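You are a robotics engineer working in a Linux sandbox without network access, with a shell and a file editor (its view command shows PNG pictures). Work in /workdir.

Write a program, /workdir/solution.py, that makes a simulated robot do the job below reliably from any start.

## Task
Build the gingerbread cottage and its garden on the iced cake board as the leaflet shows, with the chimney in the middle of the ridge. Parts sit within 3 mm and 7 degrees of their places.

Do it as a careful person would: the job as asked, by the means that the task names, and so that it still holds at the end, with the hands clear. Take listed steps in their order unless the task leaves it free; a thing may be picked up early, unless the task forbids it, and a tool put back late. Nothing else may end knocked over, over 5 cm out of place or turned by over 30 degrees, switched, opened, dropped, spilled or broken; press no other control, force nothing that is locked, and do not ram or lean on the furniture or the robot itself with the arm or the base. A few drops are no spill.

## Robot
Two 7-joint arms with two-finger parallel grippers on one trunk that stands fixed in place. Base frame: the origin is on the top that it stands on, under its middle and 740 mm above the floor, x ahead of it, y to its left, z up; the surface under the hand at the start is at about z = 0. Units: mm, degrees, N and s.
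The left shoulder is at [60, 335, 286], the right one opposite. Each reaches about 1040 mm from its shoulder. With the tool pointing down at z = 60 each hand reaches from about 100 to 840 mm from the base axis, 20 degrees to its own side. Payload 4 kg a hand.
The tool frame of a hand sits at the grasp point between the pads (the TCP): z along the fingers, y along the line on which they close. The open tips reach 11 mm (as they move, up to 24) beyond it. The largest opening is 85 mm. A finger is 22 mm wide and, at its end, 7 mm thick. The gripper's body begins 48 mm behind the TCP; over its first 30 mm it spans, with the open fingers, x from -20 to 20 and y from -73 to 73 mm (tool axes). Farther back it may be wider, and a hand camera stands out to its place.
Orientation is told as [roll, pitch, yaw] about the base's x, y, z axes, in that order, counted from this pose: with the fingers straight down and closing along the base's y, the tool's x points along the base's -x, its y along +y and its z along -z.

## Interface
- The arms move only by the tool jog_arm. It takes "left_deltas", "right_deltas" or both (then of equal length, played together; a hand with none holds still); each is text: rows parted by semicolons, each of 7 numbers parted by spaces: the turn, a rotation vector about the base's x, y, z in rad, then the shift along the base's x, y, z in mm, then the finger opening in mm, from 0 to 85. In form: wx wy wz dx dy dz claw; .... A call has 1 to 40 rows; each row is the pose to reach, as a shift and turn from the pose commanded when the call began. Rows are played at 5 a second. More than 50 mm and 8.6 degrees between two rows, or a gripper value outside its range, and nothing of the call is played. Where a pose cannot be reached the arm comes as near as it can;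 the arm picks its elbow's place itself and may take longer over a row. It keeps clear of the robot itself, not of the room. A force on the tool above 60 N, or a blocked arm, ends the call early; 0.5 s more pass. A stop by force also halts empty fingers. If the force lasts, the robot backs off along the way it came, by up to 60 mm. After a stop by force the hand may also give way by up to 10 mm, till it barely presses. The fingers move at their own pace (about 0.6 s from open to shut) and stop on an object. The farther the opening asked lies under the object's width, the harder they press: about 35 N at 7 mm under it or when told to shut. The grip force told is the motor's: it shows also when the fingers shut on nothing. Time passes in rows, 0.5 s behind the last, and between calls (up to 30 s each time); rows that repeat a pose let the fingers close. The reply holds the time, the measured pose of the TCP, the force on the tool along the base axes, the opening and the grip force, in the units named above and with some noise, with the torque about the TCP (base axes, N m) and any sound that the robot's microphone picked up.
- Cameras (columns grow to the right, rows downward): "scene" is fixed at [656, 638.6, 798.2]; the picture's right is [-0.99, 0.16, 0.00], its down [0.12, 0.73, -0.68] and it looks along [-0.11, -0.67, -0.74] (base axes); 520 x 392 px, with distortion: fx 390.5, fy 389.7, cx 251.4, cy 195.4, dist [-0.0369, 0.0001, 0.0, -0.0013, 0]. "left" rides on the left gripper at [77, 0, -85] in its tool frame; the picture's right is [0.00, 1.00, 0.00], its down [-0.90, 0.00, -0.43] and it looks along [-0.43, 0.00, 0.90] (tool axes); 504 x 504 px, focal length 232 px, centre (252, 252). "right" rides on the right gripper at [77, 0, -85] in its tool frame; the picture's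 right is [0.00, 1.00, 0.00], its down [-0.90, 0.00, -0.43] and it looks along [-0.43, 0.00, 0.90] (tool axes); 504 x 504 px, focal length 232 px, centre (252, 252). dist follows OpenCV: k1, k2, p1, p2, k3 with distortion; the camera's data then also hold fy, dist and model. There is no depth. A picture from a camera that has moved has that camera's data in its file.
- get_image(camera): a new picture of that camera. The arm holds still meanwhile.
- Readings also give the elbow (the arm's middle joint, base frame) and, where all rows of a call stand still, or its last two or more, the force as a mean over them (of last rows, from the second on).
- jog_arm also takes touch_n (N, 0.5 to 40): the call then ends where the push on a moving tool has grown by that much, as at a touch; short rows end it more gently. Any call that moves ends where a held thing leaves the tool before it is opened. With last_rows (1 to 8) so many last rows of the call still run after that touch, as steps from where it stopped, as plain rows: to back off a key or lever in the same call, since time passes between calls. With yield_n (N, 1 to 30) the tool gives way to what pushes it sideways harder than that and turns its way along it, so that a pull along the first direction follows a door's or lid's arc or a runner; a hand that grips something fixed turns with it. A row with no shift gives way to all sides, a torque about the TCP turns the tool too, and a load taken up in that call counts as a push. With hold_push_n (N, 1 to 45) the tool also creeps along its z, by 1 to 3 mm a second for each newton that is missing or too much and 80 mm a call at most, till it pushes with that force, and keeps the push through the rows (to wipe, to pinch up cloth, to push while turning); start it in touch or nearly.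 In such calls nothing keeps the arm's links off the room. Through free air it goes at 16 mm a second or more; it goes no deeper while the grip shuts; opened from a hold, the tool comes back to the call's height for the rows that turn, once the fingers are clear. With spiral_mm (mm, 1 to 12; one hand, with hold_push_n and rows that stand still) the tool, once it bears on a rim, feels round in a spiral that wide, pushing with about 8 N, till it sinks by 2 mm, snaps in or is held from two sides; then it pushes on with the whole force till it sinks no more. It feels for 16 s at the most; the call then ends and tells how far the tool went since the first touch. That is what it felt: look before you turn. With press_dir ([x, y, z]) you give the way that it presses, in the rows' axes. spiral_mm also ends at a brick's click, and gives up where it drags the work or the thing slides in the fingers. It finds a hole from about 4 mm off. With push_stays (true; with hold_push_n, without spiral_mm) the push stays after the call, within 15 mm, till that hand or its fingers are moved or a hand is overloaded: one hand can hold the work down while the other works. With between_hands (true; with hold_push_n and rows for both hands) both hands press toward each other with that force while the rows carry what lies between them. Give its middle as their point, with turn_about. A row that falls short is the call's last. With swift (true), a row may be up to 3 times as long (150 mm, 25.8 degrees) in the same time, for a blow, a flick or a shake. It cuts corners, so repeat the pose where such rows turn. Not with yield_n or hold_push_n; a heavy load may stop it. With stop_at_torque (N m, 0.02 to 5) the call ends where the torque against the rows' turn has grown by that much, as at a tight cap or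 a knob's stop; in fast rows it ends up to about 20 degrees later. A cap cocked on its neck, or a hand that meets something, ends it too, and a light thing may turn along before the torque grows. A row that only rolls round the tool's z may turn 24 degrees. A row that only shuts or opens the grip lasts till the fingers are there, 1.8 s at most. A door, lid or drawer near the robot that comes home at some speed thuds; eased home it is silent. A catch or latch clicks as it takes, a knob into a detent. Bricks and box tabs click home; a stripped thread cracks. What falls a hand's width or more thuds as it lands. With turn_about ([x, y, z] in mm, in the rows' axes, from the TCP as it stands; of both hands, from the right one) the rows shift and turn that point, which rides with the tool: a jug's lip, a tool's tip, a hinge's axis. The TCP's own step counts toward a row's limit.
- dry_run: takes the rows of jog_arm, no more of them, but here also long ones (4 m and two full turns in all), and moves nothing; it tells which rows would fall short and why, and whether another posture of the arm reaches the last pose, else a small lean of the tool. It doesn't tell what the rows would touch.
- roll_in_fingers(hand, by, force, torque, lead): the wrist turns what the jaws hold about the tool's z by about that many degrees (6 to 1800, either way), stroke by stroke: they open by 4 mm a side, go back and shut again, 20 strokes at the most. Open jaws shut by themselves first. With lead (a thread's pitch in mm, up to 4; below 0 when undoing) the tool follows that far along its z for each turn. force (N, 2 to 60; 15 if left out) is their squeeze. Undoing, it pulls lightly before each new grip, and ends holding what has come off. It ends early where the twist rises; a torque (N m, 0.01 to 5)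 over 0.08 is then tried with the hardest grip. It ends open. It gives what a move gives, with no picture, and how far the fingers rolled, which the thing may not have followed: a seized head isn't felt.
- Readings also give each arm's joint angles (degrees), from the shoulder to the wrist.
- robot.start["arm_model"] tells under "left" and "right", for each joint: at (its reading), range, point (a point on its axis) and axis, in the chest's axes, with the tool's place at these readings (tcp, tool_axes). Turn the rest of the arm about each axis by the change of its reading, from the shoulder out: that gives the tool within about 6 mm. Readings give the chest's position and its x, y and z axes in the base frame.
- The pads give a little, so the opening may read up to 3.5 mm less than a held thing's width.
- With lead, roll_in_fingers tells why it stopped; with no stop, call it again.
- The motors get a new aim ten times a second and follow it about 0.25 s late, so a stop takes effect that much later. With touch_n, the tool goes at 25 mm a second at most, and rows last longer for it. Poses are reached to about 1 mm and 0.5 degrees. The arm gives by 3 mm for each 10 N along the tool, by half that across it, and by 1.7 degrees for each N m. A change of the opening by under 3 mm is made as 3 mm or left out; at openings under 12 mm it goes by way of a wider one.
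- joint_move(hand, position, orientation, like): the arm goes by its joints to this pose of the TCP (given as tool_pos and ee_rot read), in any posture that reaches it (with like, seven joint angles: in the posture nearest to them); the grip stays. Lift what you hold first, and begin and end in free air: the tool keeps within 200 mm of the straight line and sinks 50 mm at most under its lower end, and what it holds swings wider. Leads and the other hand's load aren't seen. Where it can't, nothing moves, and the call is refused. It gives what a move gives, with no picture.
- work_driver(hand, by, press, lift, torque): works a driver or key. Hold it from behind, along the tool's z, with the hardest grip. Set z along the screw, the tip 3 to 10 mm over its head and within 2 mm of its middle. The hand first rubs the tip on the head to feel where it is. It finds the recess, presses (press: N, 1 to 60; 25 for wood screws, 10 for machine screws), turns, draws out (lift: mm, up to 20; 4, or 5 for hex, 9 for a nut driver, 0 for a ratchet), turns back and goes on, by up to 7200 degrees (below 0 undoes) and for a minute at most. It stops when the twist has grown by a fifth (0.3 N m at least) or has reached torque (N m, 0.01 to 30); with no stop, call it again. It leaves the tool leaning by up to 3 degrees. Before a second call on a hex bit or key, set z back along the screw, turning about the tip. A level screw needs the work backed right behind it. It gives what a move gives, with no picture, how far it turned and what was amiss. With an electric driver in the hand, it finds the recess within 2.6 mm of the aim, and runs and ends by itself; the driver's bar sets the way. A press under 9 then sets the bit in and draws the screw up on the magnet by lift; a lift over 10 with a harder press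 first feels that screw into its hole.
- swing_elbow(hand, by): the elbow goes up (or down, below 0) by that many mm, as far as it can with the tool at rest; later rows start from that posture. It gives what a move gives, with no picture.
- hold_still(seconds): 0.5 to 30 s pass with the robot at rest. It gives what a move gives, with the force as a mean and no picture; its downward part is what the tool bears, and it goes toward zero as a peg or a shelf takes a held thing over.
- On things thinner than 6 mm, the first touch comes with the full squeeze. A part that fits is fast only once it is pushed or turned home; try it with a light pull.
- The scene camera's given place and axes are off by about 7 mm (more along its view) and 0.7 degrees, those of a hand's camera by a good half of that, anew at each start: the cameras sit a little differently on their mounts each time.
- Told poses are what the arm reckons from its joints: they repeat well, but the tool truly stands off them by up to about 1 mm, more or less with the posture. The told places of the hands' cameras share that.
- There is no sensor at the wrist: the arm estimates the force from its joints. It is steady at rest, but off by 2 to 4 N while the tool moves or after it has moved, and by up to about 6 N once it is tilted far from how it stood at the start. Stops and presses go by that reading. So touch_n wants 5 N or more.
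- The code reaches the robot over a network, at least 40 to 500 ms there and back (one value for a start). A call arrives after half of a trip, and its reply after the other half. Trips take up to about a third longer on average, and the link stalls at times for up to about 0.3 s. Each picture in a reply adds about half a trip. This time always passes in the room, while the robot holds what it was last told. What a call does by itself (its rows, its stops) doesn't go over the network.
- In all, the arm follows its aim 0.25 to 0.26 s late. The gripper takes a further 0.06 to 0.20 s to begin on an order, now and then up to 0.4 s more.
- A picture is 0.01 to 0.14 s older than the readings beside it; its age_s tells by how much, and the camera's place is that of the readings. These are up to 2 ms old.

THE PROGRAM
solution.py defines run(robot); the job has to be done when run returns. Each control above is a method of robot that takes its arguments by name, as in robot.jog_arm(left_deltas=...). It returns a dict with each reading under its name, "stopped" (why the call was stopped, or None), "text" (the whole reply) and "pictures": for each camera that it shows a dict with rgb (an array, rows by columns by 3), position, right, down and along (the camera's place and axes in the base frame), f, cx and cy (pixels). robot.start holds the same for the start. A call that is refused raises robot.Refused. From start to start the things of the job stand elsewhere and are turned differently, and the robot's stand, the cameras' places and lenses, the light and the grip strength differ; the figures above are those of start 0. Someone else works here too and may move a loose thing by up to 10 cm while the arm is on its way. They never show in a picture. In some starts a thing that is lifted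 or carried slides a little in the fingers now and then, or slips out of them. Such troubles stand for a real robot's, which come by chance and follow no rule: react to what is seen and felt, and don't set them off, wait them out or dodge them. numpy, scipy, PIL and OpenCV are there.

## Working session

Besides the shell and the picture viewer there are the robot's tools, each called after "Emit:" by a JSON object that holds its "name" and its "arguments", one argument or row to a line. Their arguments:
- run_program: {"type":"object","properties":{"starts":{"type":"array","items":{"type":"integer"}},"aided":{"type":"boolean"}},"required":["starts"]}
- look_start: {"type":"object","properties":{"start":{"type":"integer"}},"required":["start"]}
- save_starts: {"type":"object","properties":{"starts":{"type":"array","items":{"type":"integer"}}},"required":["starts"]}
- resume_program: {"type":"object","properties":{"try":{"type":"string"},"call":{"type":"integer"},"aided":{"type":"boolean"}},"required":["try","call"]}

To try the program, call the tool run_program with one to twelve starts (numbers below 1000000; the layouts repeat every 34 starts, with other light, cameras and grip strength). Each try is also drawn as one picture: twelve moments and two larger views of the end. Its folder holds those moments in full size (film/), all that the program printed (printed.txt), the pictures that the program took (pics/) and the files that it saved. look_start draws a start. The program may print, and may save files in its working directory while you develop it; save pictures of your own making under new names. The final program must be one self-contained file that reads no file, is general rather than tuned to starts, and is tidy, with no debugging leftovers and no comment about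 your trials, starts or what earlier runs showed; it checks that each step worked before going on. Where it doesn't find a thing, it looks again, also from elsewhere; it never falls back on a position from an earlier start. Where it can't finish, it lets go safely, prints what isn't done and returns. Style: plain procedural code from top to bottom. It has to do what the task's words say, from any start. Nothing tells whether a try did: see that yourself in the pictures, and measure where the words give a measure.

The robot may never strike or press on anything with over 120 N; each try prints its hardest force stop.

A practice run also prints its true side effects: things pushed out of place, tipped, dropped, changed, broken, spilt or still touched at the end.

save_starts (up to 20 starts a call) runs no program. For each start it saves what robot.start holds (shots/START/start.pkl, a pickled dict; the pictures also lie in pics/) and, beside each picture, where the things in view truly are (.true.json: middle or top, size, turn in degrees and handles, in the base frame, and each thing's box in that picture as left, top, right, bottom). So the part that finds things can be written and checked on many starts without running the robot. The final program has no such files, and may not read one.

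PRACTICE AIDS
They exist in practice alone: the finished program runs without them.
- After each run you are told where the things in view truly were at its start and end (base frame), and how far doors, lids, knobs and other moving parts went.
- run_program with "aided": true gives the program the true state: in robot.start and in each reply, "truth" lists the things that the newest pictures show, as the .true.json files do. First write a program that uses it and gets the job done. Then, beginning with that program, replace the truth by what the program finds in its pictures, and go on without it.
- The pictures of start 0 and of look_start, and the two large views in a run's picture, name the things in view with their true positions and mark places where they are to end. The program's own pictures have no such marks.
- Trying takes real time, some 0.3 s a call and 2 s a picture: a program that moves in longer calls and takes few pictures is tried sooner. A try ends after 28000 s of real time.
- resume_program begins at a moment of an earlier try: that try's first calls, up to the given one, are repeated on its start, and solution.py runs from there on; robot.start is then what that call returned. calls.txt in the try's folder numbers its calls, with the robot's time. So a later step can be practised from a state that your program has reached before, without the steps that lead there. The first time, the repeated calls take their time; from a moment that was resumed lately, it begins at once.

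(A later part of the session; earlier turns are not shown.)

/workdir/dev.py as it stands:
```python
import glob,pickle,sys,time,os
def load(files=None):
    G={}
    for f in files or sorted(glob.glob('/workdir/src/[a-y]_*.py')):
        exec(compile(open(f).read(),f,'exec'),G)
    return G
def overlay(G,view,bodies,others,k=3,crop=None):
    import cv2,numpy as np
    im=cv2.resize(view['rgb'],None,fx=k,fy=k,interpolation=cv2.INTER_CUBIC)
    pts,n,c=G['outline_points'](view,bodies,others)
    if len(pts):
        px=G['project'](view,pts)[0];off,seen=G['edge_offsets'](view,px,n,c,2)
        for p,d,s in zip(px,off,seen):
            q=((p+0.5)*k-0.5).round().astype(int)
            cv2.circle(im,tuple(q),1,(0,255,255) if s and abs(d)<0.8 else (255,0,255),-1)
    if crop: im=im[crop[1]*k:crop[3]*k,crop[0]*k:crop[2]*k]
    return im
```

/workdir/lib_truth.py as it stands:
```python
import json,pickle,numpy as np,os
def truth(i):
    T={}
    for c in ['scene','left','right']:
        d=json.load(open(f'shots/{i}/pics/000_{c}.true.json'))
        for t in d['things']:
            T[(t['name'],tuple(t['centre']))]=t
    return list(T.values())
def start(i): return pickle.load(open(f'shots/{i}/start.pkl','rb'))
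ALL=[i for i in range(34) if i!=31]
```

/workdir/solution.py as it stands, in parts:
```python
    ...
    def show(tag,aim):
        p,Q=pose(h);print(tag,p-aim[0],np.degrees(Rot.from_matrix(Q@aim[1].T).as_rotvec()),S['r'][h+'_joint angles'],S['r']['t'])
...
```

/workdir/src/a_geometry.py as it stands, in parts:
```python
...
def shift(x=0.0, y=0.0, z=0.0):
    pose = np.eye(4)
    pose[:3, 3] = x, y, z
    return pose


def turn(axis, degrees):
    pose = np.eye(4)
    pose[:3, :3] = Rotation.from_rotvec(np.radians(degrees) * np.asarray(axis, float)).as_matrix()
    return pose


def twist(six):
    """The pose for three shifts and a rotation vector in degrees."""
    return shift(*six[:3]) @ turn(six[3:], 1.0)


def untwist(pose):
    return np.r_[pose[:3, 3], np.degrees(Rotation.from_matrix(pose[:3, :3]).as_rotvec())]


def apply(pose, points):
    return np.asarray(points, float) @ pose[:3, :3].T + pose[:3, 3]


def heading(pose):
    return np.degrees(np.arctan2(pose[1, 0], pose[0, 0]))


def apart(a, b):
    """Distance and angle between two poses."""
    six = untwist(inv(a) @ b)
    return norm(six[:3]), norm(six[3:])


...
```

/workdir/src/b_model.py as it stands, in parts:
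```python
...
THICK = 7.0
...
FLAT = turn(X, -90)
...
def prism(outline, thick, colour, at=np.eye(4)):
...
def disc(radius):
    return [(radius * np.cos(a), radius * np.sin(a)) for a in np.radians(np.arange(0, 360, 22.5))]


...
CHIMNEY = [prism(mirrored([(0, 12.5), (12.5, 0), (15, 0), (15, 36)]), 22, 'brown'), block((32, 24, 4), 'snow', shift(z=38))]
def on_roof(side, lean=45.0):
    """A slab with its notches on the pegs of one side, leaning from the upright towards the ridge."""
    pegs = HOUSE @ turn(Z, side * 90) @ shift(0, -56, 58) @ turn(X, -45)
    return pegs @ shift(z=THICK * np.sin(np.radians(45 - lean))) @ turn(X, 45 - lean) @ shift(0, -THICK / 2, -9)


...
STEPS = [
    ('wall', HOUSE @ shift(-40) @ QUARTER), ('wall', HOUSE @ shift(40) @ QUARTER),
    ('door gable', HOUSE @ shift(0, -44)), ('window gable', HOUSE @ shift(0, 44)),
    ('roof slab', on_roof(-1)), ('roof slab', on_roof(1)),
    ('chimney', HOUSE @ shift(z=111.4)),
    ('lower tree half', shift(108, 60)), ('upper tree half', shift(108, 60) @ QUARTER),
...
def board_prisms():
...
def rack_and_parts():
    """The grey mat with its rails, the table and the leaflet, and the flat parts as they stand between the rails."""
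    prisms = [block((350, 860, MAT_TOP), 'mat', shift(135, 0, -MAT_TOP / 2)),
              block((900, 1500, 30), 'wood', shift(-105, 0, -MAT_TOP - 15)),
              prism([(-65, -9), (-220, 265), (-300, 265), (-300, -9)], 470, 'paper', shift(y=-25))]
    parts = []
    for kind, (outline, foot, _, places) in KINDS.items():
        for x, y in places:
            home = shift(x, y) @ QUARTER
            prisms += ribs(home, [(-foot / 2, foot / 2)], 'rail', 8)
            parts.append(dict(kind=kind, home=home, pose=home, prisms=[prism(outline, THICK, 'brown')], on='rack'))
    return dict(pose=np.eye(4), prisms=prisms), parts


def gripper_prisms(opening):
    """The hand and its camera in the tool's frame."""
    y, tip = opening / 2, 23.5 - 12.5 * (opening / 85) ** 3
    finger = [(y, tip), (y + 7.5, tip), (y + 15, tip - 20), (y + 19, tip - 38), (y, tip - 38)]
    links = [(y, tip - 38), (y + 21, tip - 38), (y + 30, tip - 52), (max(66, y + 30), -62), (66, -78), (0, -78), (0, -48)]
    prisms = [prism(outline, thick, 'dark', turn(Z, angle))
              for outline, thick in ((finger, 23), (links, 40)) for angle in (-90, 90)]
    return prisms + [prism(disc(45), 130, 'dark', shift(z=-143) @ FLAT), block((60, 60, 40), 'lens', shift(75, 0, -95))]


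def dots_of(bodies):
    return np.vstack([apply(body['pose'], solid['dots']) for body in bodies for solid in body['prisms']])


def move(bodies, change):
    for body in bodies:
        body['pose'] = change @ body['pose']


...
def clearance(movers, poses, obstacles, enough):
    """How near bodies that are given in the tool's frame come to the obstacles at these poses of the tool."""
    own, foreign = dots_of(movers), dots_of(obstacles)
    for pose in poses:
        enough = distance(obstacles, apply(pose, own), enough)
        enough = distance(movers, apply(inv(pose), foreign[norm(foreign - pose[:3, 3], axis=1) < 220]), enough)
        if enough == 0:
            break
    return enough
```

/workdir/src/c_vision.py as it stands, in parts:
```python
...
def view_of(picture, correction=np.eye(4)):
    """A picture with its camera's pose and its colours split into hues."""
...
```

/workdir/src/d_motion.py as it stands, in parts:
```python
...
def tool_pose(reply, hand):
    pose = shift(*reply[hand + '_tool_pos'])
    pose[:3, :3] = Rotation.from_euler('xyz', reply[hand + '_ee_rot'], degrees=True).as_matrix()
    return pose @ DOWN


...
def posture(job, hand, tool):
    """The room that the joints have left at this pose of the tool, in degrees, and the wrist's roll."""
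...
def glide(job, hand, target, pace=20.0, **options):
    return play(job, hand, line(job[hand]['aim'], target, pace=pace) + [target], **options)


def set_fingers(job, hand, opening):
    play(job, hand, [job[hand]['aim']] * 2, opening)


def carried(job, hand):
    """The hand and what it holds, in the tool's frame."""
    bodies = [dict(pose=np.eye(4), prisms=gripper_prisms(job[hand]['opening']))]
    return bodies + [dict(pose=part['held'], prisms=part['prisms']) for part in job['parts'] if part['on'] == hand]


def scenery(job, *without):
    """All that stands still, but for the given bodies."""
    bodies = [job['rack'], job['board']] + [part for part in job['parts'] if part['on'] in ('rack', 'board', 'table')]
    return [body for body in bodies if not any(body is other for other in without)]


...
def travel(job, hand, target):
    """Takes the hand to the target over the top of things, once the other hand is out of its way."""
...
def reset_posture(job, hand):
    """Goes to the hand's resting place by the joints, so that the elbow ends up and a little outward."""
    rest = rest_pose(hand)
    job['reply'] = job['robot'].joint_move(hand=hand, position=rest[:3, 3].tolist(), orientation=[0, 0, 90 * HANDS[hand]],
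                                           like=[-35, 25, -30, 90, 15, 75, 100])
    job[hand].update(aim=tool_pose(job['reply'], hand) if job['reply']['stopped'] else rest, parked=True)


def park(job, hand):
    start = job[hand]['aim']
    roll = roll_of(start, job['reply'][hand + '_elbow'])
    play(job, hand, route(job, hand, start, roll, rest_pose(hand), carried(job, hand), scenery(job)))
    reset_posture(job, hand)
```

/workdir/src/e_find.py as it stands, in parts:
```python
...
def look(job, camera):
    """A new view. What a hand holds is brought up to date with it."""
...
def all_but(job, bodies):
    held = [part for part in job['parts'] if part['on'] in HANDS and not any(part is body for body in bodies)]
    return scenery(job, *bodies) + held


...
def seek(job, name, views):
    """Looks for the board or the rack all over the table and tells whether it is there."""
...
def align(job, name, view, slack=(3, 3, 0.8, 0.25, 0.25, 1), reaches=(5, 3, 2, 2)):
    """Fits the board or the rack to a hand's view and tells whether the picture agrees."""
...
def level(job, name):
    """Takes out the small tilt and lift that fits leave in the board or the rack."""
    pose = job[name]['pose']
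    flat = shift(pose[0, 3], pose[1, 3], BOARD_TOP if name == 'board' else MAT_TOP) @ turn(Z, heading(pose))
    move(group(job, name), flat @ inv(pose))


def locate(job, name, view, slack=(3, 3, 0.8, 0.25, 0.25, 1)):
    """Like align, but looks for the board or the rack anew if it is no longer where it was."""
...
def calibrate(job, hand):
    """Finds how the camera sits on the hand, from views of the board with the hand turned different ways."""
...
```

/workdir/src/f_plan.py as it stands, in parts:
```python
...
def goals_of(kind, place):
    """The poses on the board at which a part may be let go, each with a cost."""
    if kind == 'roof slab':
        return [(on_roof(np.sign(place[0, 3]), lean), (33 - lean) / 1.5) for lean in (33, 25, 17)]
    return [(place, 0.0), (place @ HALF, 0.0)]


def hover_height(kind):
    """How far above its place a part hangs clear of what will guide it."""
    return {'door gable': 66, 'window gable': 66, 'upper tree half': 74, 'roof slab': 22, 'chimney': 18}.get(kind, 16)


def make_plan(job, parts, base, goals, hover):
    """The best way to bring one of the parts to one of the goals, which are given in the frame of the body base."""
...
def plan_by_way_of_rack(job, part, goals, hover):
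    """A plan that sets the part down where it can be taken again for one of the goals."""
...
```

View /workdir/tmp/a.png

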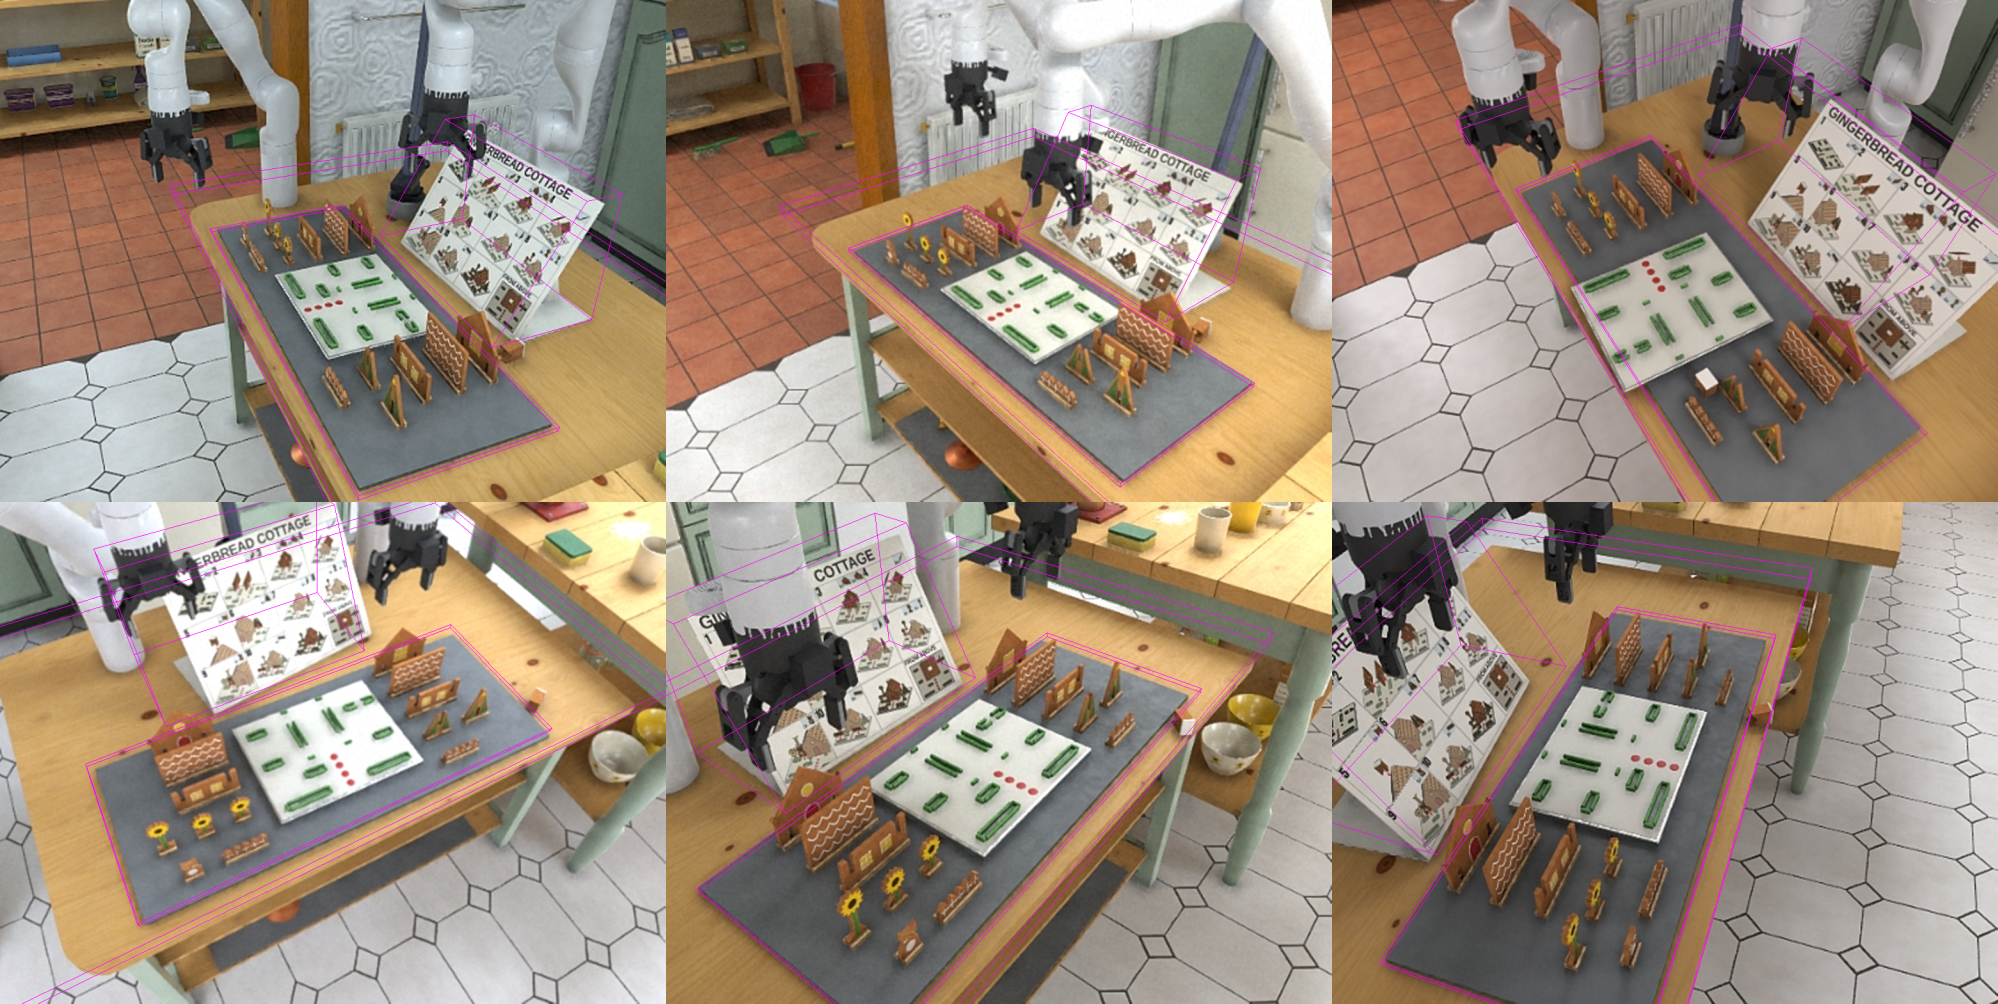

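```bash
cd /workdir && python3 - <<'E'
s=open('src/b_model.py').read()
s=s.replace("prism([(-65, -9), (-220, 265), (-300, 265), (-300, -9)], 470, 'paper', shift(y=-25))","prism([(-115, 65), (-225, 265), (-300, 265), (-300, 65)], 700, 'paper')")
s=s.replace("prism(disc(45), 130, 'dark', shift(z=-143) @ FLAT)","prism(disc(45), 270, 'dark', shift(z=-213) @ FLAT)")
s=s.replace("axis=1) < 220]","axis=1) < 380]")
open('src/b_model.py','w').write(s)
E
python3 tmp/t_plan.py "[8,9,29]"
cat > src/g_task.py <<'E'


# ---------------------------------------------------------------- taking and placing

def top_of(body):
    return dots_of([body])[:, 2].max()


def refit(job, part, views, slack, reaches=(4, 2.5, 2)):
    """Fits one part by itself and tells whether the pictures agree."""
    found = fit(views, [part], all_but(job, [part]), slack, reaches)
    if found['match'] > 0.45 and found['count'] > 15:
        move([part], found['change'])
        return True
    return False


def squeeze(job, hand, width):
    """Shuts the fingers just enough for a light hold, for gingerbread breaks under a full one."""
    for under in (0.5, 0.55, 0.6, 0.65, 0.7, 0.7, 0.75) if width == THICK else (0.3, 0.6, 0.9, 1.2, 1.5, 1.8, 2.2, 2.6):
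        set_fingers(job, hand, width - under)
        if job['reply'][hand + '_grasp_force'] > 2.2:
            return True
        set_fingers(job, hand, width + 7)
    return False


def take(job, plan):
    hand, part, grip = plan['hand'], plan['part'], plan['grip']
    job[hand]['opening'] = plan['width'] + 7
    rise = shift(z=top_of(part) + 50 - (part['pose'] @ grip)[2, 3])
    aside = shift(y=35) if plan['width'] == THICK else np.eye(4)
    travel(job, hand, shift(z=15) @ rise @ part['pose'] @ grip @ aside)
    view = look(job, hand)
    if part['on'] in ('rack', 'board') and not locate(job, part['on'], view):
        return False
    if not refit(job, part, [view], (2, 1, 0.3, 1.5, 0.5, 0.7)):
        return False
    glide(job, hand, rise @ part['pose'] @ grip)
    if not glide(job, hand, part['pose'] @ grip, touch_n=10) or not squeeze(job, hand, plan['width']):
        glide(job, hand, rise @ part['pose'] @ grip)
        return False
    slip = untwist(grip_error(job, plan))
    part.update(on=hand, held=inv(twist(slip * (1, 0, 1, 0, 1, 0))) @ inv(grip))
    look(job, hand)
    return glide(job, hand, shift(z=20) @ job[hand]['aim'], pace=8)


def grip_error(job, plan):
    return inv(plan['part']['pose'] @ plan['grip']) @ tool_pose(job['reply'], plan['hand'])


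def put(job, plan):
    hand, part = plan['hand'], plan['part']
    name = 'board' if plan['base'] is job['board'] else 'rack'
    hover = shift(z=plan['hover'])
    for _ in range(4):
        target = hover @ plan['base']['pose'] @ plan['goal'] @ inv(part['held'])
        travel(job, hand, target)
        view = look(job, hand)
        if not locate(job, name, view):
            continue
        if refit(job, part, [view], (1, 0.7, 1, 0.5, 0.7, 0.3)):
            part['held'] = inv(job[hand]['tool']) @ part['pose']
        seat = plan['base']['pose'] @ plan['goal'] @ inv(part['held'])
        if max(apart(hover @ seat, target)) < 6:
            break
    else:
        return False
    glide(job, hand, hover @ seat)
    glide(job, hand, shift(z=0.8 if part['kind'] == 'roof slab' else 0.2) @ seat, pace=5, touch_n=9)
    view = look(job, hand)
    refit(job, part, [view], (1, 0.7, 1, 0.5, 0.7, 0.3))
    let_go(job, plan, name)
    return True


def let_go(job, plan, name):
    hand, part = plan['hand'], plan['part']
    part.update(on=name, pose=plan['base']['pose'] @ plan['goal'])
    if part['kind'] == 'roof slab' and name == 'board':
        side = np.sign(plan['goal'][0, 3])
        edge = (0, THICK / 2, 88)
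        sink = apply(job['board']['pose'] @ on_roof(side, 35), edge) - apply(part['pose'], edge)
        opening = 14 + max(norm(sink) / 4 - 1, 0)
        set_fingers(job, hand, opening)
        back = shift(*(-part['pose'][:3, 1] * (opening - THICK) / 2 + sink + 6 * part['pose'][:3, 2]))
        glide(job, hand, back @ job[hand]['aim'], pace=4)
        glide(job, hand, shift(*(25 * part['pose'][:3, 2])) @ job[hand]['aim'], pace=4)
        part['pose'] = job['board']['pose'] @ on_roof(side)
    else:
        set_fingers(job, hand, plan['width'] + 7)
    tips = job[hand]['aim'][2, 3] - 30
    glide(job, hand, shift(z=max(top_of(part) + 15 - tips, 15)) @ job[hand]['aim'], pace=10)


def inspect(job, plan):
    hand, part = plan['hand'], plan['part']
    name = part['on']
    spots = [shift(z=z) @ job[hand]['aim'] @ shift(y=y) for z in (30, 60, 0) for y in (50, -50)]
    spots = [spot for spot in spots if posture(job, hand, spot)[0] > 2 and clearance(carried(job, hand), [spot], scenery(job), 22) > 20]
    if spots:
        travel(job, hand, spots[0])
    view = look(job, hand)
    return locate(job, name, view) and refit(job, part, [view], (1.5, 1, 1.5, 3, 1, 1))


def start_job(robot):
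    rack, parts = rack_and_parts()
    job = dict(robot=robot, reply=robot.start, rack=rack, parts=parts, shoulder={},
               board=dict(pose=np.eye(4), prisms=board_prisms()))
    for hand in HANDS:
        tool = tool_pose(robot.start, hand)
        job[hand] = dict(aim=tool, opening=14.0, parked=False, correction=np.eye(4),
                         mount=inv(tool) @ view_of(robot.start['pictures'][hand])['told'])
        job['shoulder'][hand] = np.add(robot.start['chest position'], robot.start['arm_model'][hand]['point'][1])
    return job


def run(robot):
    job = start_job(robot)
    views = [view_of(picture) for picture in robot.start['pictures'].values()]
    for hand in HANDS:
        reset_posture(job, hand)
    views.append(look(job, 'scene'))
    seek(job, 'board', views)
    seek(job, 'rack', views)
    for hand in ('right', 'left'):
        calibrate(job, hand)
    for hand in ('left', 'right'):
        travel(job, hand, job['rack']['pose'] @ shift(130, 200 * HANDS[hand], 200) @ turn(Z, 90 * HANDS[hand]) @ DOWN)
        level(job, 'rack')
        align(job, 'rack', look(job, hand), (8, 8, 0.8, 0.25, 0.25, 2), (9, 6, 4, 2.5, 2))
    for kind, place in STEPS:
        if kind == 'chimney':
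            find_chimney(job)
        for attempt in range(4):
            free = [part for part in job['parts'] if part['kind'] == kind and part['on'] != 'board']
            if not free:
                break
            goals, hover = goals_of(kind, place), hover_height(kind)
            plan = make_plan(job, free, job['board'], goals, hover) or plan_by_way_of_rack(job, free[0], goals, hover)
            if not take(job, plan):
                continue
            if not put(job, plan):
                raise RuntimeError('put')
            inspect(job, plan)
            if plan['base'] is job['board']:
                break
    for hand in HANDS:
        park(job, hand)
E
cat > src/z_dev.py <<'E'


# ================================================================ DEV HARNESS
import pickle, time, traceback
LOG = open('log.txt', 'w')
REC = dict(views=[], fits=[], truth=[])
DEV = dict(job=None, calls=0, t0=time.time())
np.set_printoptions(precision=2, suppress=True, linewidth=200)
def say(*a):
    print(DEV['calls'], *a, file=LOG, flush=True)
def nm(b):
    return b.get('kind') or ('board' if b is DEV['job']['board'] or b['prisms'] is DEV['job']['board']['prisms'] else 'rack')
def true_of(part):
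    T = [t for t in DEV.get('truth', []) if part['kind'].split()[-1] in t['name'] and part['kind'].split()[0] in t['name']]
    d = dots_of([dict(part, pose=np.eye(4))]); c = apply(part['pose'], (d.min(0) + d.max(0)) / 2)
    if not T: return 'unseen'
    t = min(T, key=lambda t: norm(t['centre'] - c))
    e = (t['centre'] - c) @ part['pose'][:3, :3]
    return 'true-est %s yaw %.0f tilt %s' % (e.round(1), (t['yaw'] - heading(part['pose']) + 90) % 180 - 90, t['tilt'])
class Proxy:
    def __init__(s, r): s.r = r; s.start = r.start; s.Refused = r.Refused
    def __getattr__(s, n):
        def f(**k):
            DEV['calls'] += 1
            try: r = getattr(s.r, n)(**k)
            except s.r.Refused as e:
                say('REFUSED', n, e); raise
            if 'truth' in r:
                DEV['truth'] = r['truth']; REC['truth'].append((DEV['calls'], r['truth']))
            if r.get('stopped'): say('  STOPPED', n, r['stopped'], r.get('left_force'), r.get('right_force'))
            if r.get('heard'): say('  HEARD', r['heard'])
            if n == 'jog_arm':
                for h in HANDS:
                    j = r[h + '_joint angles']
                    if h + '_deltas' in k and (j[1] < 6 or max(abs(j[0]), abs(j[2]), abs(j[4]), abs(j[6])) > 170 or abs(j[5]) > 115): say('  JOINTS', h, j)
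                    if h + '_deltas' in k and DEV['job'] and any(p['on'] == h for p in DEV['job']['parts']) and r[h + '_grasp_force'] < 2: say('  LOWGRIP', r[h + '_grasp_force'], r[h + '_finger_gap'])
            return r
        return f
def hook(name, show):
    f = globals()[name]
    def g(*a, **k):
        r = f(*a, **k); show(r, *a, **k); return r
    globals()[name] = g
def slim(b): return {k: v for k, v in b.items() if k != 'prisms'} | dict(name=nm(b))
def on_look(v, job, cam):
    v['id'] = len(REC['views'])
    REC['views'].append(dict(call=DEV['calls'], cam=cam, view={k: x for k, x in v.items() if k not in ('hues', 'hand')}, tools={h: job[h]['tool'] for h in HANDS},
        gaps={h: job['reply'][h + '_finger_gap'] for h in HANDS}, bodies=[slim(b) for b in [job['rack'], job['board']] + job['parts']], truth=DEV.get('truth')))
    for p in job['parts']:
        if p['on'] in HANDS: say('  view', v['id'], 'held', p['kind'], true_of(p), 'F', job['reply'][p['on'] + '_grasp_force'])
def on_fit(r, views, bodies, others, slack, reaches=None):
    REC['fits'].append(dict(views=[v.get('id') for v in views], bodies=[slim(b) for b in bodies], others=[slim(b) for b in others], slack=slack, reaches=reaches, result=r))
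    b = bodies[0]
    say('  fit', len(REC['fits']) - 1, 'v', [v.get('id') for v in views], nm(b), 'm %.2f n %d' % (r['match'], r['count']), r['moved'], true_of(dict(b, pose=r['change'] @ b['pose'])) if 'kind' in b else '')
def on_plan(r, job, parts, base, goals, hover):
    if job is DEV['job']: say('PLAN', parts[0]['kind'], r and (r['hand'], nm(base), 'tilt %.0f w %s cost %.0f' % (np.degrees(np.arccos(-r['grip'][2, 2])), r['width'], r['cost'])), 't', job['reply']['t'], 'real %.0f' % (time.time() - DEV['t0']))
hook('start_job', lambda j, r: DEV.update(job=j))
hook('look', on_look); hook('fit', on_fit); hook('make_plan', on_plan)
hook('search', lambda r, *a, **k: say('  SEARCH', round(float(r[0]), 2), r[1][:2, 3], round(heading(r[1]))))
hook('calibrate', lambda r, job, h: say('CALIB', h, untwist(job[h]['correction'])))
hook('set_fingers', lambda r, job, h, o: o < 32 and o not in (14, 31) and say('  fingers', round(o, 2), job['reply'][h + '_finger_gap'], job['reply'][h + '_grasp_force']))
hook('take', lambda r, job, plan: say(' TAKE', r))
hook('put', lambda r, job, plan: say(' PUT', r))
hook('inspect', lambda r, job, plan: say(' INSPECT', r, 'off', untwist(inv(plan['base']['pose'] @ (on_roof(np.sign(plan['goal'][0, 3])) if plan['part']['kind'] == 'roof slab' and plan['base'] is job['board'] else plan['goal'])) @ plan['part']['pose'])))
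if 'find_chimney' not in globals():
    def find_chimney(job):
        for hand, u, v, yaw in (('right', 170, -250, -180), ('left', 170, 0, 180), ('left', 170, 300, 180)):
            travel(job, hand, job['rack']['pose'] @ shift(u, v, 250) @ turn(Z, yaw) @ DOWN); look(job, hand)
        look(job, 'scene')
        c = [t for _, T in REC['truth'] for t in T if 'chim' in t['name']][-1]
        P = shift(*c['centre']) @ turn(Z, c['yaw']) @ (turn(Y, 90) if c['tilt'] > 45 else np.eye(4)) @ shift(z=-20)
        job['parts'].append(dict(kind='chimney', pose=P, prisms=CHIMNEY, on='table'))
real_run = run
def run(robot):
    try: real_run(Proxy(robot))
    except Exception: say(traceback.format_exc())
    finally:
        say('END real %.0f' % (time.time() - DEV['t0']))
        for c in ('scene', 'left', 'right'):
            r = robot.get_image(camera=c)
            if 'truth' in r: REC['truth'].append((-1, r['truth']))
        pickle.dump(REC, open('rec.pkl', 'wb'))
E
cat > build.sh <<'E'
#!/bin/sh
cd /workdir
if [ "$1" = final ]; then cat src/[a-y]_*.py > solution.py; else cat src/[a-z]_*.py > solution.py; fi
python3 -m py_compile solution.py && wc -l solution.py; rm -rf __pycache__
E
chmod +x build.sh; ./build.sh
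```

```text
8 88 [l90 [ 40. 370.]] l35w24:18 l0:2 l12:18 l0:12 r0:7 r0:7 r15w26:8 r0:8 l0:12 15
9 88 l45w24:23 l0:2 l0:16 r0:5 r0:2 r0:1 r0w26:1 r0:6 l0:9 3
29 0 l0w24:19 l0:3 l12:19 r24:12 r0:3 r12:6 r15w26:8 r0:8 l0:10 3
973 solution.py
```

Emit:
{"name": "run_program", "arguments": {
  "starts": [2],
  "aided": true
}}

```text
start 2: the program ran to its end; ended at 102 s after 54 calls; force stops 0; side effects: none; picture: runs/011_start2/film.png
truly, at the start (base frame, mm): iced cake board middle [507.0, -63.0, 20.0], turned 91.0 degrees; gingerbread side wall middle [514.0, -308.0, 38.0], turned 91.0 degrees; gingerbread side wall middle [509.0, 182.0, 38.0], turned 91.0 degrees; gingerbread door gable middle [384.0, -309.0, 66.0], turned 91.0 degrees; gingerbread window gable middle [379.0, 181.0, 66.0], turned 91.0 degrees; gingerbread roof slab middle [449.0, -309.0, 53.0], turned 91.0 degrees; gingerbread roof slab middle [444.0, 181.0, 53.0], turned 91.0 degrees; gingerbread lower tree half middle [574.0, 153.0, 42.0], turned 91.0 degrees; gingerbread upper tree half middle [573.0, 248.0, 52.0], turned 91.0 degrees; gingerbread tall sunflower middle [580.0, -407.0, 56.0], turned 91.0 degrees; gingerbread short sunflower middle [580.0, -337.0, 41.0], turned 91.0 degrees; gingerbread short sunflower middle [579.0, -267.0, 41.0], turned 91.0 degrees; gingerbread cat middle [645.0, -381.0, 36.0], turned 91.0 degrees; gingerbread fence middle [644.0, -286.0, 25.0], turned 91.0 degrees; gingerbread fence middle [639.0, 164.0, 25.0], turned 91.0 degrees; gingerbread chimney middle [660.0, 314.0, 29.0], turned 145.0 degrees
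truly, at the end (base frame, mm): iced cake board middle [507.0, -63.0, 20.0], turned 91.0 degrees; gingerbread side wall middle [514.0, -308.0, 38.0], turned 91.0 degrees; gingerbread side wall middle [509.0, 182.0, 38.0], turned 91.0 degrees; gingerbread window gable middle [379.0, 181.0, 66.0], turned 91.0 degrees; gingerbread roof slab middle [449.0, -309.0, 53.0], turned 91.0 degrees; gingerbread roof slab middle [444.0, 181.0, 53.0], turned 91.0 degrees; gingerbread lower tree half middle [574.0, 153.0, 42.0], turned 91.0 degrees; gingerbread upper tree half middle [573.0, 248.0, 52.0], turned 91.0 degrees; gingerbread tall sunflower middle [580.0, -407.0, 56.0], turned 91.0 degrees; gingerbread short sunflower middle [580.0, -337.0, 41.0], turned 91.0 degrees; gingerbread short sunflower middle [579.0, -267.0, 41.0], turned 91.0 degrees; gingerbread cat middle [645.0, -381.0, 36.0], turned 91.0 degrees; gingerbread fence middle [644.0, -286.0, 25.0], turned 91.0 degrees; gingerbread fence middle [639.0, 164.0, 25.0], turned 91.0 degrees; gingerbread chimney middle [660.0, 314.0, 29.0], turned 145.0 degrees; gingerbread parts board middle [517.0, -63.0, 10.0], turned 91.0 degrees
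```

```bash
cd /workdir && cat runs/011_start2/log.txt | cut -c1-200
```

```text
3   SEARCH 0.29 [510. -48.] 90
3   SEARCH 0.29 [382. -56.] 0
5   fit 0 v [1] board m 0.40 n 907 [ 0.6   7.6   5.07 -0.35 -0.55  0.02] 
6   SEARCH 0.33 [510. -44.] 90
6   fit 1 v [1] board m 0.41 n 905 [-3.31  7.56  4.32  0.44 -0.03  0.22] 
8   fit 2 v [3] board m 0.32 n 828 [-1.08  3.04  3.43  0.27 -0.22  0.16] 
9   SEARCH 0.35 [510. -44.] 90
9   fit 3 v [3] board m 0.33 n 827 [-1.09  3.05  3.44  0.28 -0.2   0.17] 
11   fit 4 v [5] board m 0.43 n 907 [-3.32 -0.71  3.7  -0.31 -0.29  0.2 ] 
12   SEARCH 0.32 [510. -48.] 90
12   fit 5 v [5] board m 0.43 n 908 [ 0.68 -0.71  3.71 -0.3  -0.3   0.21] 
14   fit 6 v [7] board m 0.37 n 817 [-4.57  0.03  3.2   0.1   0.23  0.11] 
15   SEARCH 0.29 [510. -48.] 90
15   fit 7 v [7] board m 0.38 n 817 [-4.57  0.02  3.19  0.11  0.23  0.11] 
17   fit 8 v [9] board m 0.40 n 906 [ 0.42  7.45  4.83 -0.35 -0.57  0.05] 
18   SEARCH 0.33 [510. -44.] 90
18   fit 9 v [9] board m 0.41 n 904 [-3.38  7.5   3.95  0.39 -0.05  0.24] 
20   fit 10 v [11] board m 0.32 n 824 [-0.86  3.01  3.7   0.34 -0.19  0.22] 
21   SEARCH 0.35 [510. -44.] 90
21   fit 11 v [11] board m 0.32 n 823 [-0.85  3.02  3.69  0.34 -0.21  0.23] 
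23   fit 12 v [13] board m 0.43 n 908 [-3.47 -0.61  3.87 -0.39 -0.19  0.18] 
24   SEARCH 0.31 [510. -48.] 90
24   fit 13 v [13] board m 0.43 n 908 [ 0.53 -0.61  3.89 -0.37 -0.21  0.18] 
26   fit 14 v [15] board m 0.38 n 808 [-4.49 -0.35  2.43 -0.01  0.47 -0.04] 
27   SEARCH 0.29 [510. -48.] 90
27   fit 15 v [15] board m 0.38 n 808 [-4.47 -0.32  2.45 -0.01  0.46 -0.03] 
29   fit 16 v [17] board m 0.39 n 906 [ 0.33  7.85  4.89 -0.33 -0.64  0.06] 
30   SEARCH 0.33 [510. -44.] 90
30   fit 17 v [17] board m 0.42 n 903 [-3.31  7.96  4.1   0.39 -0.04  0.26] 
32   fit 18 v [19] board m 0.32 n 826 [-0.76  3.23  3.7   0.3  -0.23  0.24] 
33   SEARCH 0.35 [510. -44.] 90
33   fit 19 v [19] board m 0.33 n 825 [-0.75  3.25  3.64  0.28 -0.22  0.25] 
35   fit 20 v [21] board m 0.44 n 909 [-3.34 -0.64  3.95 -0.45 -0.17  0.18] 
36   SEARCH 0.31 [510. -48.] 90
36   fit 21 v [21] board m 0.44 n 909 [ 0.65 -0.65  3.94 -0.43 -0.17  0.18] 
38   fit 22 v [23] board m 0.37 n 810 [-4.66 -0.47  2.25  0.02  0.61 -0.08] 
39   SEARCH 0.28 [510. -48.] 90
39   fit 23 v [23] board m 0.37 n 809 [-4.65 -0.48  2.22  0.02  0.62 -0.09] 
41   fit 24 v [25] board m 0.39 n 907 [ 0.75  7.69  4.86 -0.27 -0.61  0.03] 
42   SEARCH 0.33 [510. -44.] 90
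42   fit 25 v [25] board m 0.40 n 905 [-2.89  7.81  4.15  0.48 -0.09  0.26] 
44   fit 26 v [27] board m 0.31 n 823 [-0.94  3.19  3.44  0.23 -0.29  0.24] 
45   SEARCH 0.35 [510. -44.] 90
45   fit 27 v [27] board m 0.32 n 824 [-0.95  3.18  3.49  0.25 -0.3   0.24] 
47   fit 28 v [29] board m 0.43 n 911 [-3.61 -0.86  3.85 -0.41 -0.28  0.2 ] 
48   SEARCH 0.32 [510. -48.] 90
48   fit 29 v [29] board m 0.43 n 911 [ 0.38 -0.86  3.83 -0.4  -0.28  0.2 ] 
50   fit 30 v [31] board m 0.39 n 817 [-4.44 -0.45  2.45  0.09  0.63 -0.14] 
51   SEARCH 0.29 [510. -48.] 90
51   fit 31 v [31] board m 0.39 n 816 [-4.44 -0.41  2.55  0.12  0.62 -0.12] 
51 Traceback (most recent call last):
  File "solution.py", line 966, in run
    try: real_run(Proxy(robot))
         ~~~~~~~~^^^^^^^^^^^^^^
  File "solution.py", line 869, in run
    calibrate(job, hand)
    ~~~~~~~~~^^^^^^^^^^^
  File "solution.py", line 933, in g
    r = f(*a, **k); show(r, *a, **k); return r
  File "solution.py", line 653, in calibrate
    raise RuntimeError('the board could not be seen steadily')
RuntimeError: the board could not be seen steadily

51 END real 91
```

```bash
cd /workdir && ls && wc -l src/*.py && cat build.sh && cat src/a_geometry.py src/b_model.py
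```

```text
build.sh
camlib.py
dev.py
head.py
lib_truth.py
pics
runs
shots
show.py
solution.py
src
start0
tmp
   51 src/a_geometry.py
  177 src/b_model.py
  206 src/c_vision.py
  131 src/d_motion.py
   88 src/e_find.py
   87 src/f_plan.py
  151 src/g_task.py
   82 src/z_dev.py
  973 total
#!/bin/sh
cd /workdir
if [ "$1" = final ]; then cat src/[a-y]_*.py > solution.py; else cat src/[a-z]_*.py > solution.py; fi
python3 -m py_compile solution.py && wc -l solution.py; rm -rf __pycache__
import cv2
import numpy as np
from scipy.optimize import least_squares
from scipy.spatial.transform import Rotation

X, Y, Z = np.eye(3)
inv = np.linalg.inv
norm = np.linalg.norm


# ---------------------------------------------------------------- poses (4 x 4, mm and degrees)

def shift(x=0.0, y=0.0, z=0.0):
    pose = np.eye(4)
    pose[:3, 3] = x, y, z
    return pose


def turn(axis, degrees):
    pose = np.eye(4)
    pose[:3, :3] = Rotation.from_rotvec(np.radians(degrees) * np.asarray(axis, float)).as_matrix()
    return pose


def twist(six):
    """The pose for three shifts and a rotation vector in degrees."""
    return shift(*six[:3]) @ turn(six[3:], 1.0)


def untwist(pose):
    return np.r_[pose[:3, 3], np.degrees(Rotation.from_matrix(pose[:3, :3]).as_rotvec())]


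def apply(pose, points):
    return np.asarray(points, float) @ pose[:3, :3].T + pose[:3, 3]


def heading(pose):
    return np.degrees(np.arctan2(pose[1, 0], pose[0, 0]))


def apart(a, b):
    """Distance and angle between two poses."""
    six = untwist(inv(a) @ b)
    return norm(six[:3]), norm(six[3:])


def blend(a, b, share):
    six = untwist(inv(a) @ b)
    return a @ twist(six * share)



# ---------------------------------------------------------------- the kit
# A body is a pose and a list of prisms. A prism is an outline in x and z, with a thickness along y.
# A part's origin is the middle of its foot. On the board, x runs along the fences and the path leads to -y.
# In the rack, x leads from the gables to the fences.

THICK = 7.0
MAT_TOP = 9.0
BOARD_TOP = 23.0
HOUSE = shift(0, 45)
FLAT = turn(X, -90)
QUARTER = turn(Z, 90)
HALF = turn(Z, 180)


def prism(outline, thick, colour, at=np.eye(4)):
    outline = np.array(outline, float)
    near, far = (np.insert(outline, 1, y, axis=1) for y in (-thick / 2, thick / 2))
    starts = np.vstack([near, far, near])
    ends = np.vstack([np.roll(near, -1, 0), np.roll(far, -1, 0), far])
    dots = np.vstack([np.linspace(a, b, int(min(norm(b - a) / 6, 25)) + 1, False) for a, b in zip(starts, ends)])
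    return dict(outline=outline, half=thick / 2, colour=colour, at=at, low=near.min(0), high=far.max(0),
                starts=apply(at, starts), ends=apply(at, ends), dots=apply(at, dots))


def block(size, colour, at=np.eye(4)):
    x, z = size[0] / 2, size[2] / 2
    return prism([(-x, -z), (x, -z), (x, z), (-x, z)], size[1], colour, at)


def mirrored(right_half):
    return right_half + [(-x, z) for x, z in reversed(right_half) if x != 0]


def disc(radius):
    return [(radius * np.cos(a), radius * np.sin(a)) for a in np.radians(np.arange(0, 360, 22.5))]


def sunflower(middle):
    petals = [(r * np.sin(a), middle - r * np.cos(a))
              for a, r in zip(np.radians(np.arange(30, 181, 15)), [18.3, 15.2] * 6)]
    return mirrored([(15, 0), (15, 12), (5, 19), (5, middle - 15)] + [(round(x, 2), z) for x, z in petals])


def ribs(at, spans, colour, height):
    """Ribs along both faces of a part, over the given spans."""
    return [block((b - a, 5, height), colour, at @ shift((a + b) / 2, side * 6.7, height / 2))
            for a, b in spans for side in (-1, 1)]


def socket(at, foot, spans):
    """The piped ribs round a part's foot."""
    ends = [block((5, 14, 6), 'green', at @ shift(side * (foot / 2 + 3.25), 0, 3)) for side in (-1, 1)]
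    return ribs(at, spans, 'green', 6) + ends


GABLE = mirrored([(33.6, 0), (35.6, 4), (35.6, 30), (44.4, 30), (44.4, 4), (46.4, 0), (61, 0), (61, 53),
                  (66, 58), (61, 63), (56, 58), (0, 114)])

# For each kind: its outline, the length of its foot, how high the fingertips take it, and its places in the rack.
KINDS = {
    'wall': (mirrored([(60, 0), (60, 58), (50.4, 58), (48.4, 54), (48.4, 29), (39.6, 29), (39.6, 54), (37.6, 58)]),
             120, 36, [(130, -245), (130, 245)]),
    'door gable': (GABLE, 122, 86, [(0, -245)]),
    'window gable': (GABLE, 122, 86, [(0, 245)]),
    'roof slab': (mirrored([(39.4, 0), (39.4, 9), (48.6, 9), (48.6, 0), (62, 0), (62, 88)]),
                  124, 70, [(65, -245), (65, 245)]),
    'lower tree half': (mirrored([(29, 0), (29, 10), (9.5, 66), (6.4, 66), (4.4, 62), (4.4, 33)]), 58, 42, [(195, 215)]),
    'upper tree half': (mirrored([(4.4, 34), (4.4, 4), (6.4, 0), (29, 0), (29, 10), (3, 86)]), 58, 69, [(195, 310)]),
    'tall sunflower': (sunflower(75), 30, 70, [(195, -345)]),
    'short sunflower': (sunflower(46), 30, 41, [(195, -275), (195, -205)]),
    'cat': (mirrored([(15, 0), (16.7, 10), (14, 24), (9.3, 31.5), (13, 37.5), (13, 53), (6, 47)]), 33, 29, [(260, -320)]),
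    'fence': (mirrored([(40, 0), (40, 25), (32, 32), (24, 25), (16, 32), (8, 25), (0, 32)]),
              80, 14, [(260, -225), (260, 225)]),
}
CHIMNEY = [prism(mirrored([(0, 12.5), (12.5, 0), (15, 0), (15, 36)]), 22, 'brown'), block((32, 24, 4), 'snow', shift(z=38))]


def on_roof(side, lean=45.0):
    """A slab with its notches on the pegs of one side, leaning from the upright towards the ridge."""
    pegs = HOUSE @ turn(Z, side * 90) @ shift(0, -56, 58) @ turn(X, -45)
    return pegs @ shift(z=THICK * np.sin(np.radians(45 - lean))) @ turn(X, 45 - lean) @ shift(0, -THICK / 2, -9)


# The leaflet's steps in their order: what goes where on the board.
STEPS = [
    ('wall', HOUSE @ shift(-40) @ QUARTER), ('wall', HOUSE @ shift(40) @ QUARTER),
    ('door gable', HOUSE @ shift(0, -44)), ('window gable', HOUSE @ shift(0, 44)),
    ('roof slab', on_roof(-1)), ('roof slab', on_roof(1)),
    ('chimney', HOUSE @ shift(z=111.4)),
    ('lower tree half', shift(108, 60)), ('upper tree half', shift(108, 60) @ QUARTER),
    ('tall sunflower', shift(-112, 80)), ('short sunflower', shift(-112, 0)), ('short sunflower', shift(112, -30)),
    ('cat', shift(-48, -50)),
    ('fence', shift(-85, -98)), ('fence', shift(85, -98)),
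]


def board_prisms():
    prisms = [block((300, 240, 14), 'icing', shift(z=-7))]
    prisms += [prism(disc(7.8), 0.1, 'red', shift(0, y) @ FLAT) for y in (-35, -57, -79, -101)]
    for kind, place in STEPS:
        if kind == 'wall':
            prisms += socket(place, 120, [(-32, 32)])
        elif kind == 'lower tree half':
            prisms += socket(place, 58, [(-29, -8), (8, 29)])
        elif kind in ('tall sunflower', 'short sunflower', 'cat', 'fence'):
            foot = KINDS[kind][1]
            prisms += socket(place, foot, [(-foot / 2, foot / 2)])
    return prisms


def rack_and_parts():
    """The grey mat with its rails, the table and the leaflet, and the flat parts as they stand between the rails."""
    prisms = [block((350, 860, MAT_TOP), 'mat', shift(135, 0, -MAT_TOP / 2)),
              block((900, 1500, 30), 'wood', shift(-105, 0, -MAT_TOP - 15)),
              prism([(-115, 65), (-225, 265), (-300, 265), (-300, 65)], 700, 'paper')]
    parts = []
    for kind, (outline, foot, _, places) in KINDS.items():
        for x, y in places:
            home = shift(x, y) @ QUARTER
            prisms += ribs(home, [(-foot / 2, foot / 2)], 'rail', 8)
            parts.append(dict(kind=kind, home=home, pose=home, prisms=[prism(outline, THICK, 'brown')], on='rack'))
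    return dict(pose=np.eye(4), prisms=prisms), parts


def gripper_prisms(opening):
    """The hand and its camera in the tool's frame."""
    y, tip = opening / 2, 23.5 - 12.5 * (opening / 85) ** 3
    finger = [(y, tip), (y + 7.5, tip), (y + 15, tip - 20), (y + 19, tip - 38), (y, tip - 38)]
    links = [(y, tip - 38), (y + 21, tip - 38), (y + 30, tip - 52), (max(66, y + 30), -62), (66, -78), (0, -78), (0, -48)]
    prisms = [prism(outline, thick, 'dark', turn(Z, angle))
              for outline, thick in ((finger, 23), (links, 40)) for angle in (-90, 90)]
    return prisms + [prism(disc(45), 270, 'dark', shift(z=-213) @ FLAT), block((60, 60, 40), 'lens', shift(75, 0, -95))]


def dots_of(bodies):
    return np.vstack([apply(body['pose'], solid['dots']) for body in bodies for solid in body['prisms']])


def move(bodies, change):
    for body in bodies:
        body['pose'] = change @ body['pose']


def inside(outline, points):
    a, b = outline, np.roll(outline, -1, 0)
    x, z = points[:, :1], points[:, 1:]
    crossing = a[:, 0] + (z - a[:, 1]) * (b[:, 0] - a[:, 0]) / (b[:, 1] - a[:, 1] + 1e-12)
    return (((a[:, 1] > z) != (b[:, 1] > z)) & (x < crossing)).sum(1) % 2 == 1


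def distance(bodies, points, least):
    """How near the points come to the bodies, if nearer than least."""
    for body in bodies:
        for solid in body['prisms']:
            pose = body['pose'] @ solid['at']
            local = (points - pose[:3, 3]) @ pose[:3, :3]
            local = local[((local > solid['low'] - least) & (local < solid['high'] + least)).all(1)]
            if len(local):
                side = np.roll(solid['outline'], -1, 0) - solid['outline']
                offset = local[:, None, ::2] - solid['outline']
                share = np.clip((offset * side).sum(2) / (side ** 2).sum(1), 0, 1)
                flat = norm(offset - share[..., None] * side, axis=2).min(1) * ~inside(solid['outline'], local[:, ::2])
                least = min(least, np.hypot(flat, np.maximum(abs(local[:, 1]) - solid['half'], 0)).min())
    return least


def clearance(movers, poses, obstacles, enough):
    """How near bodies that are given in the tool's frame come to the obstacles at these poses of the tool."""
    own, foreign = dots_of(movers), dots_of(obstacles)
    for pose in poses:
        enough = distance(obstacles, apply(pose, own), enough)
        enough = distance(movers, apply(inv(pose), foreign[norm(foreign - pose[:3, 3], axis=1) < 380]), enough)
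        if enough == 0:
            break
    return enough
```

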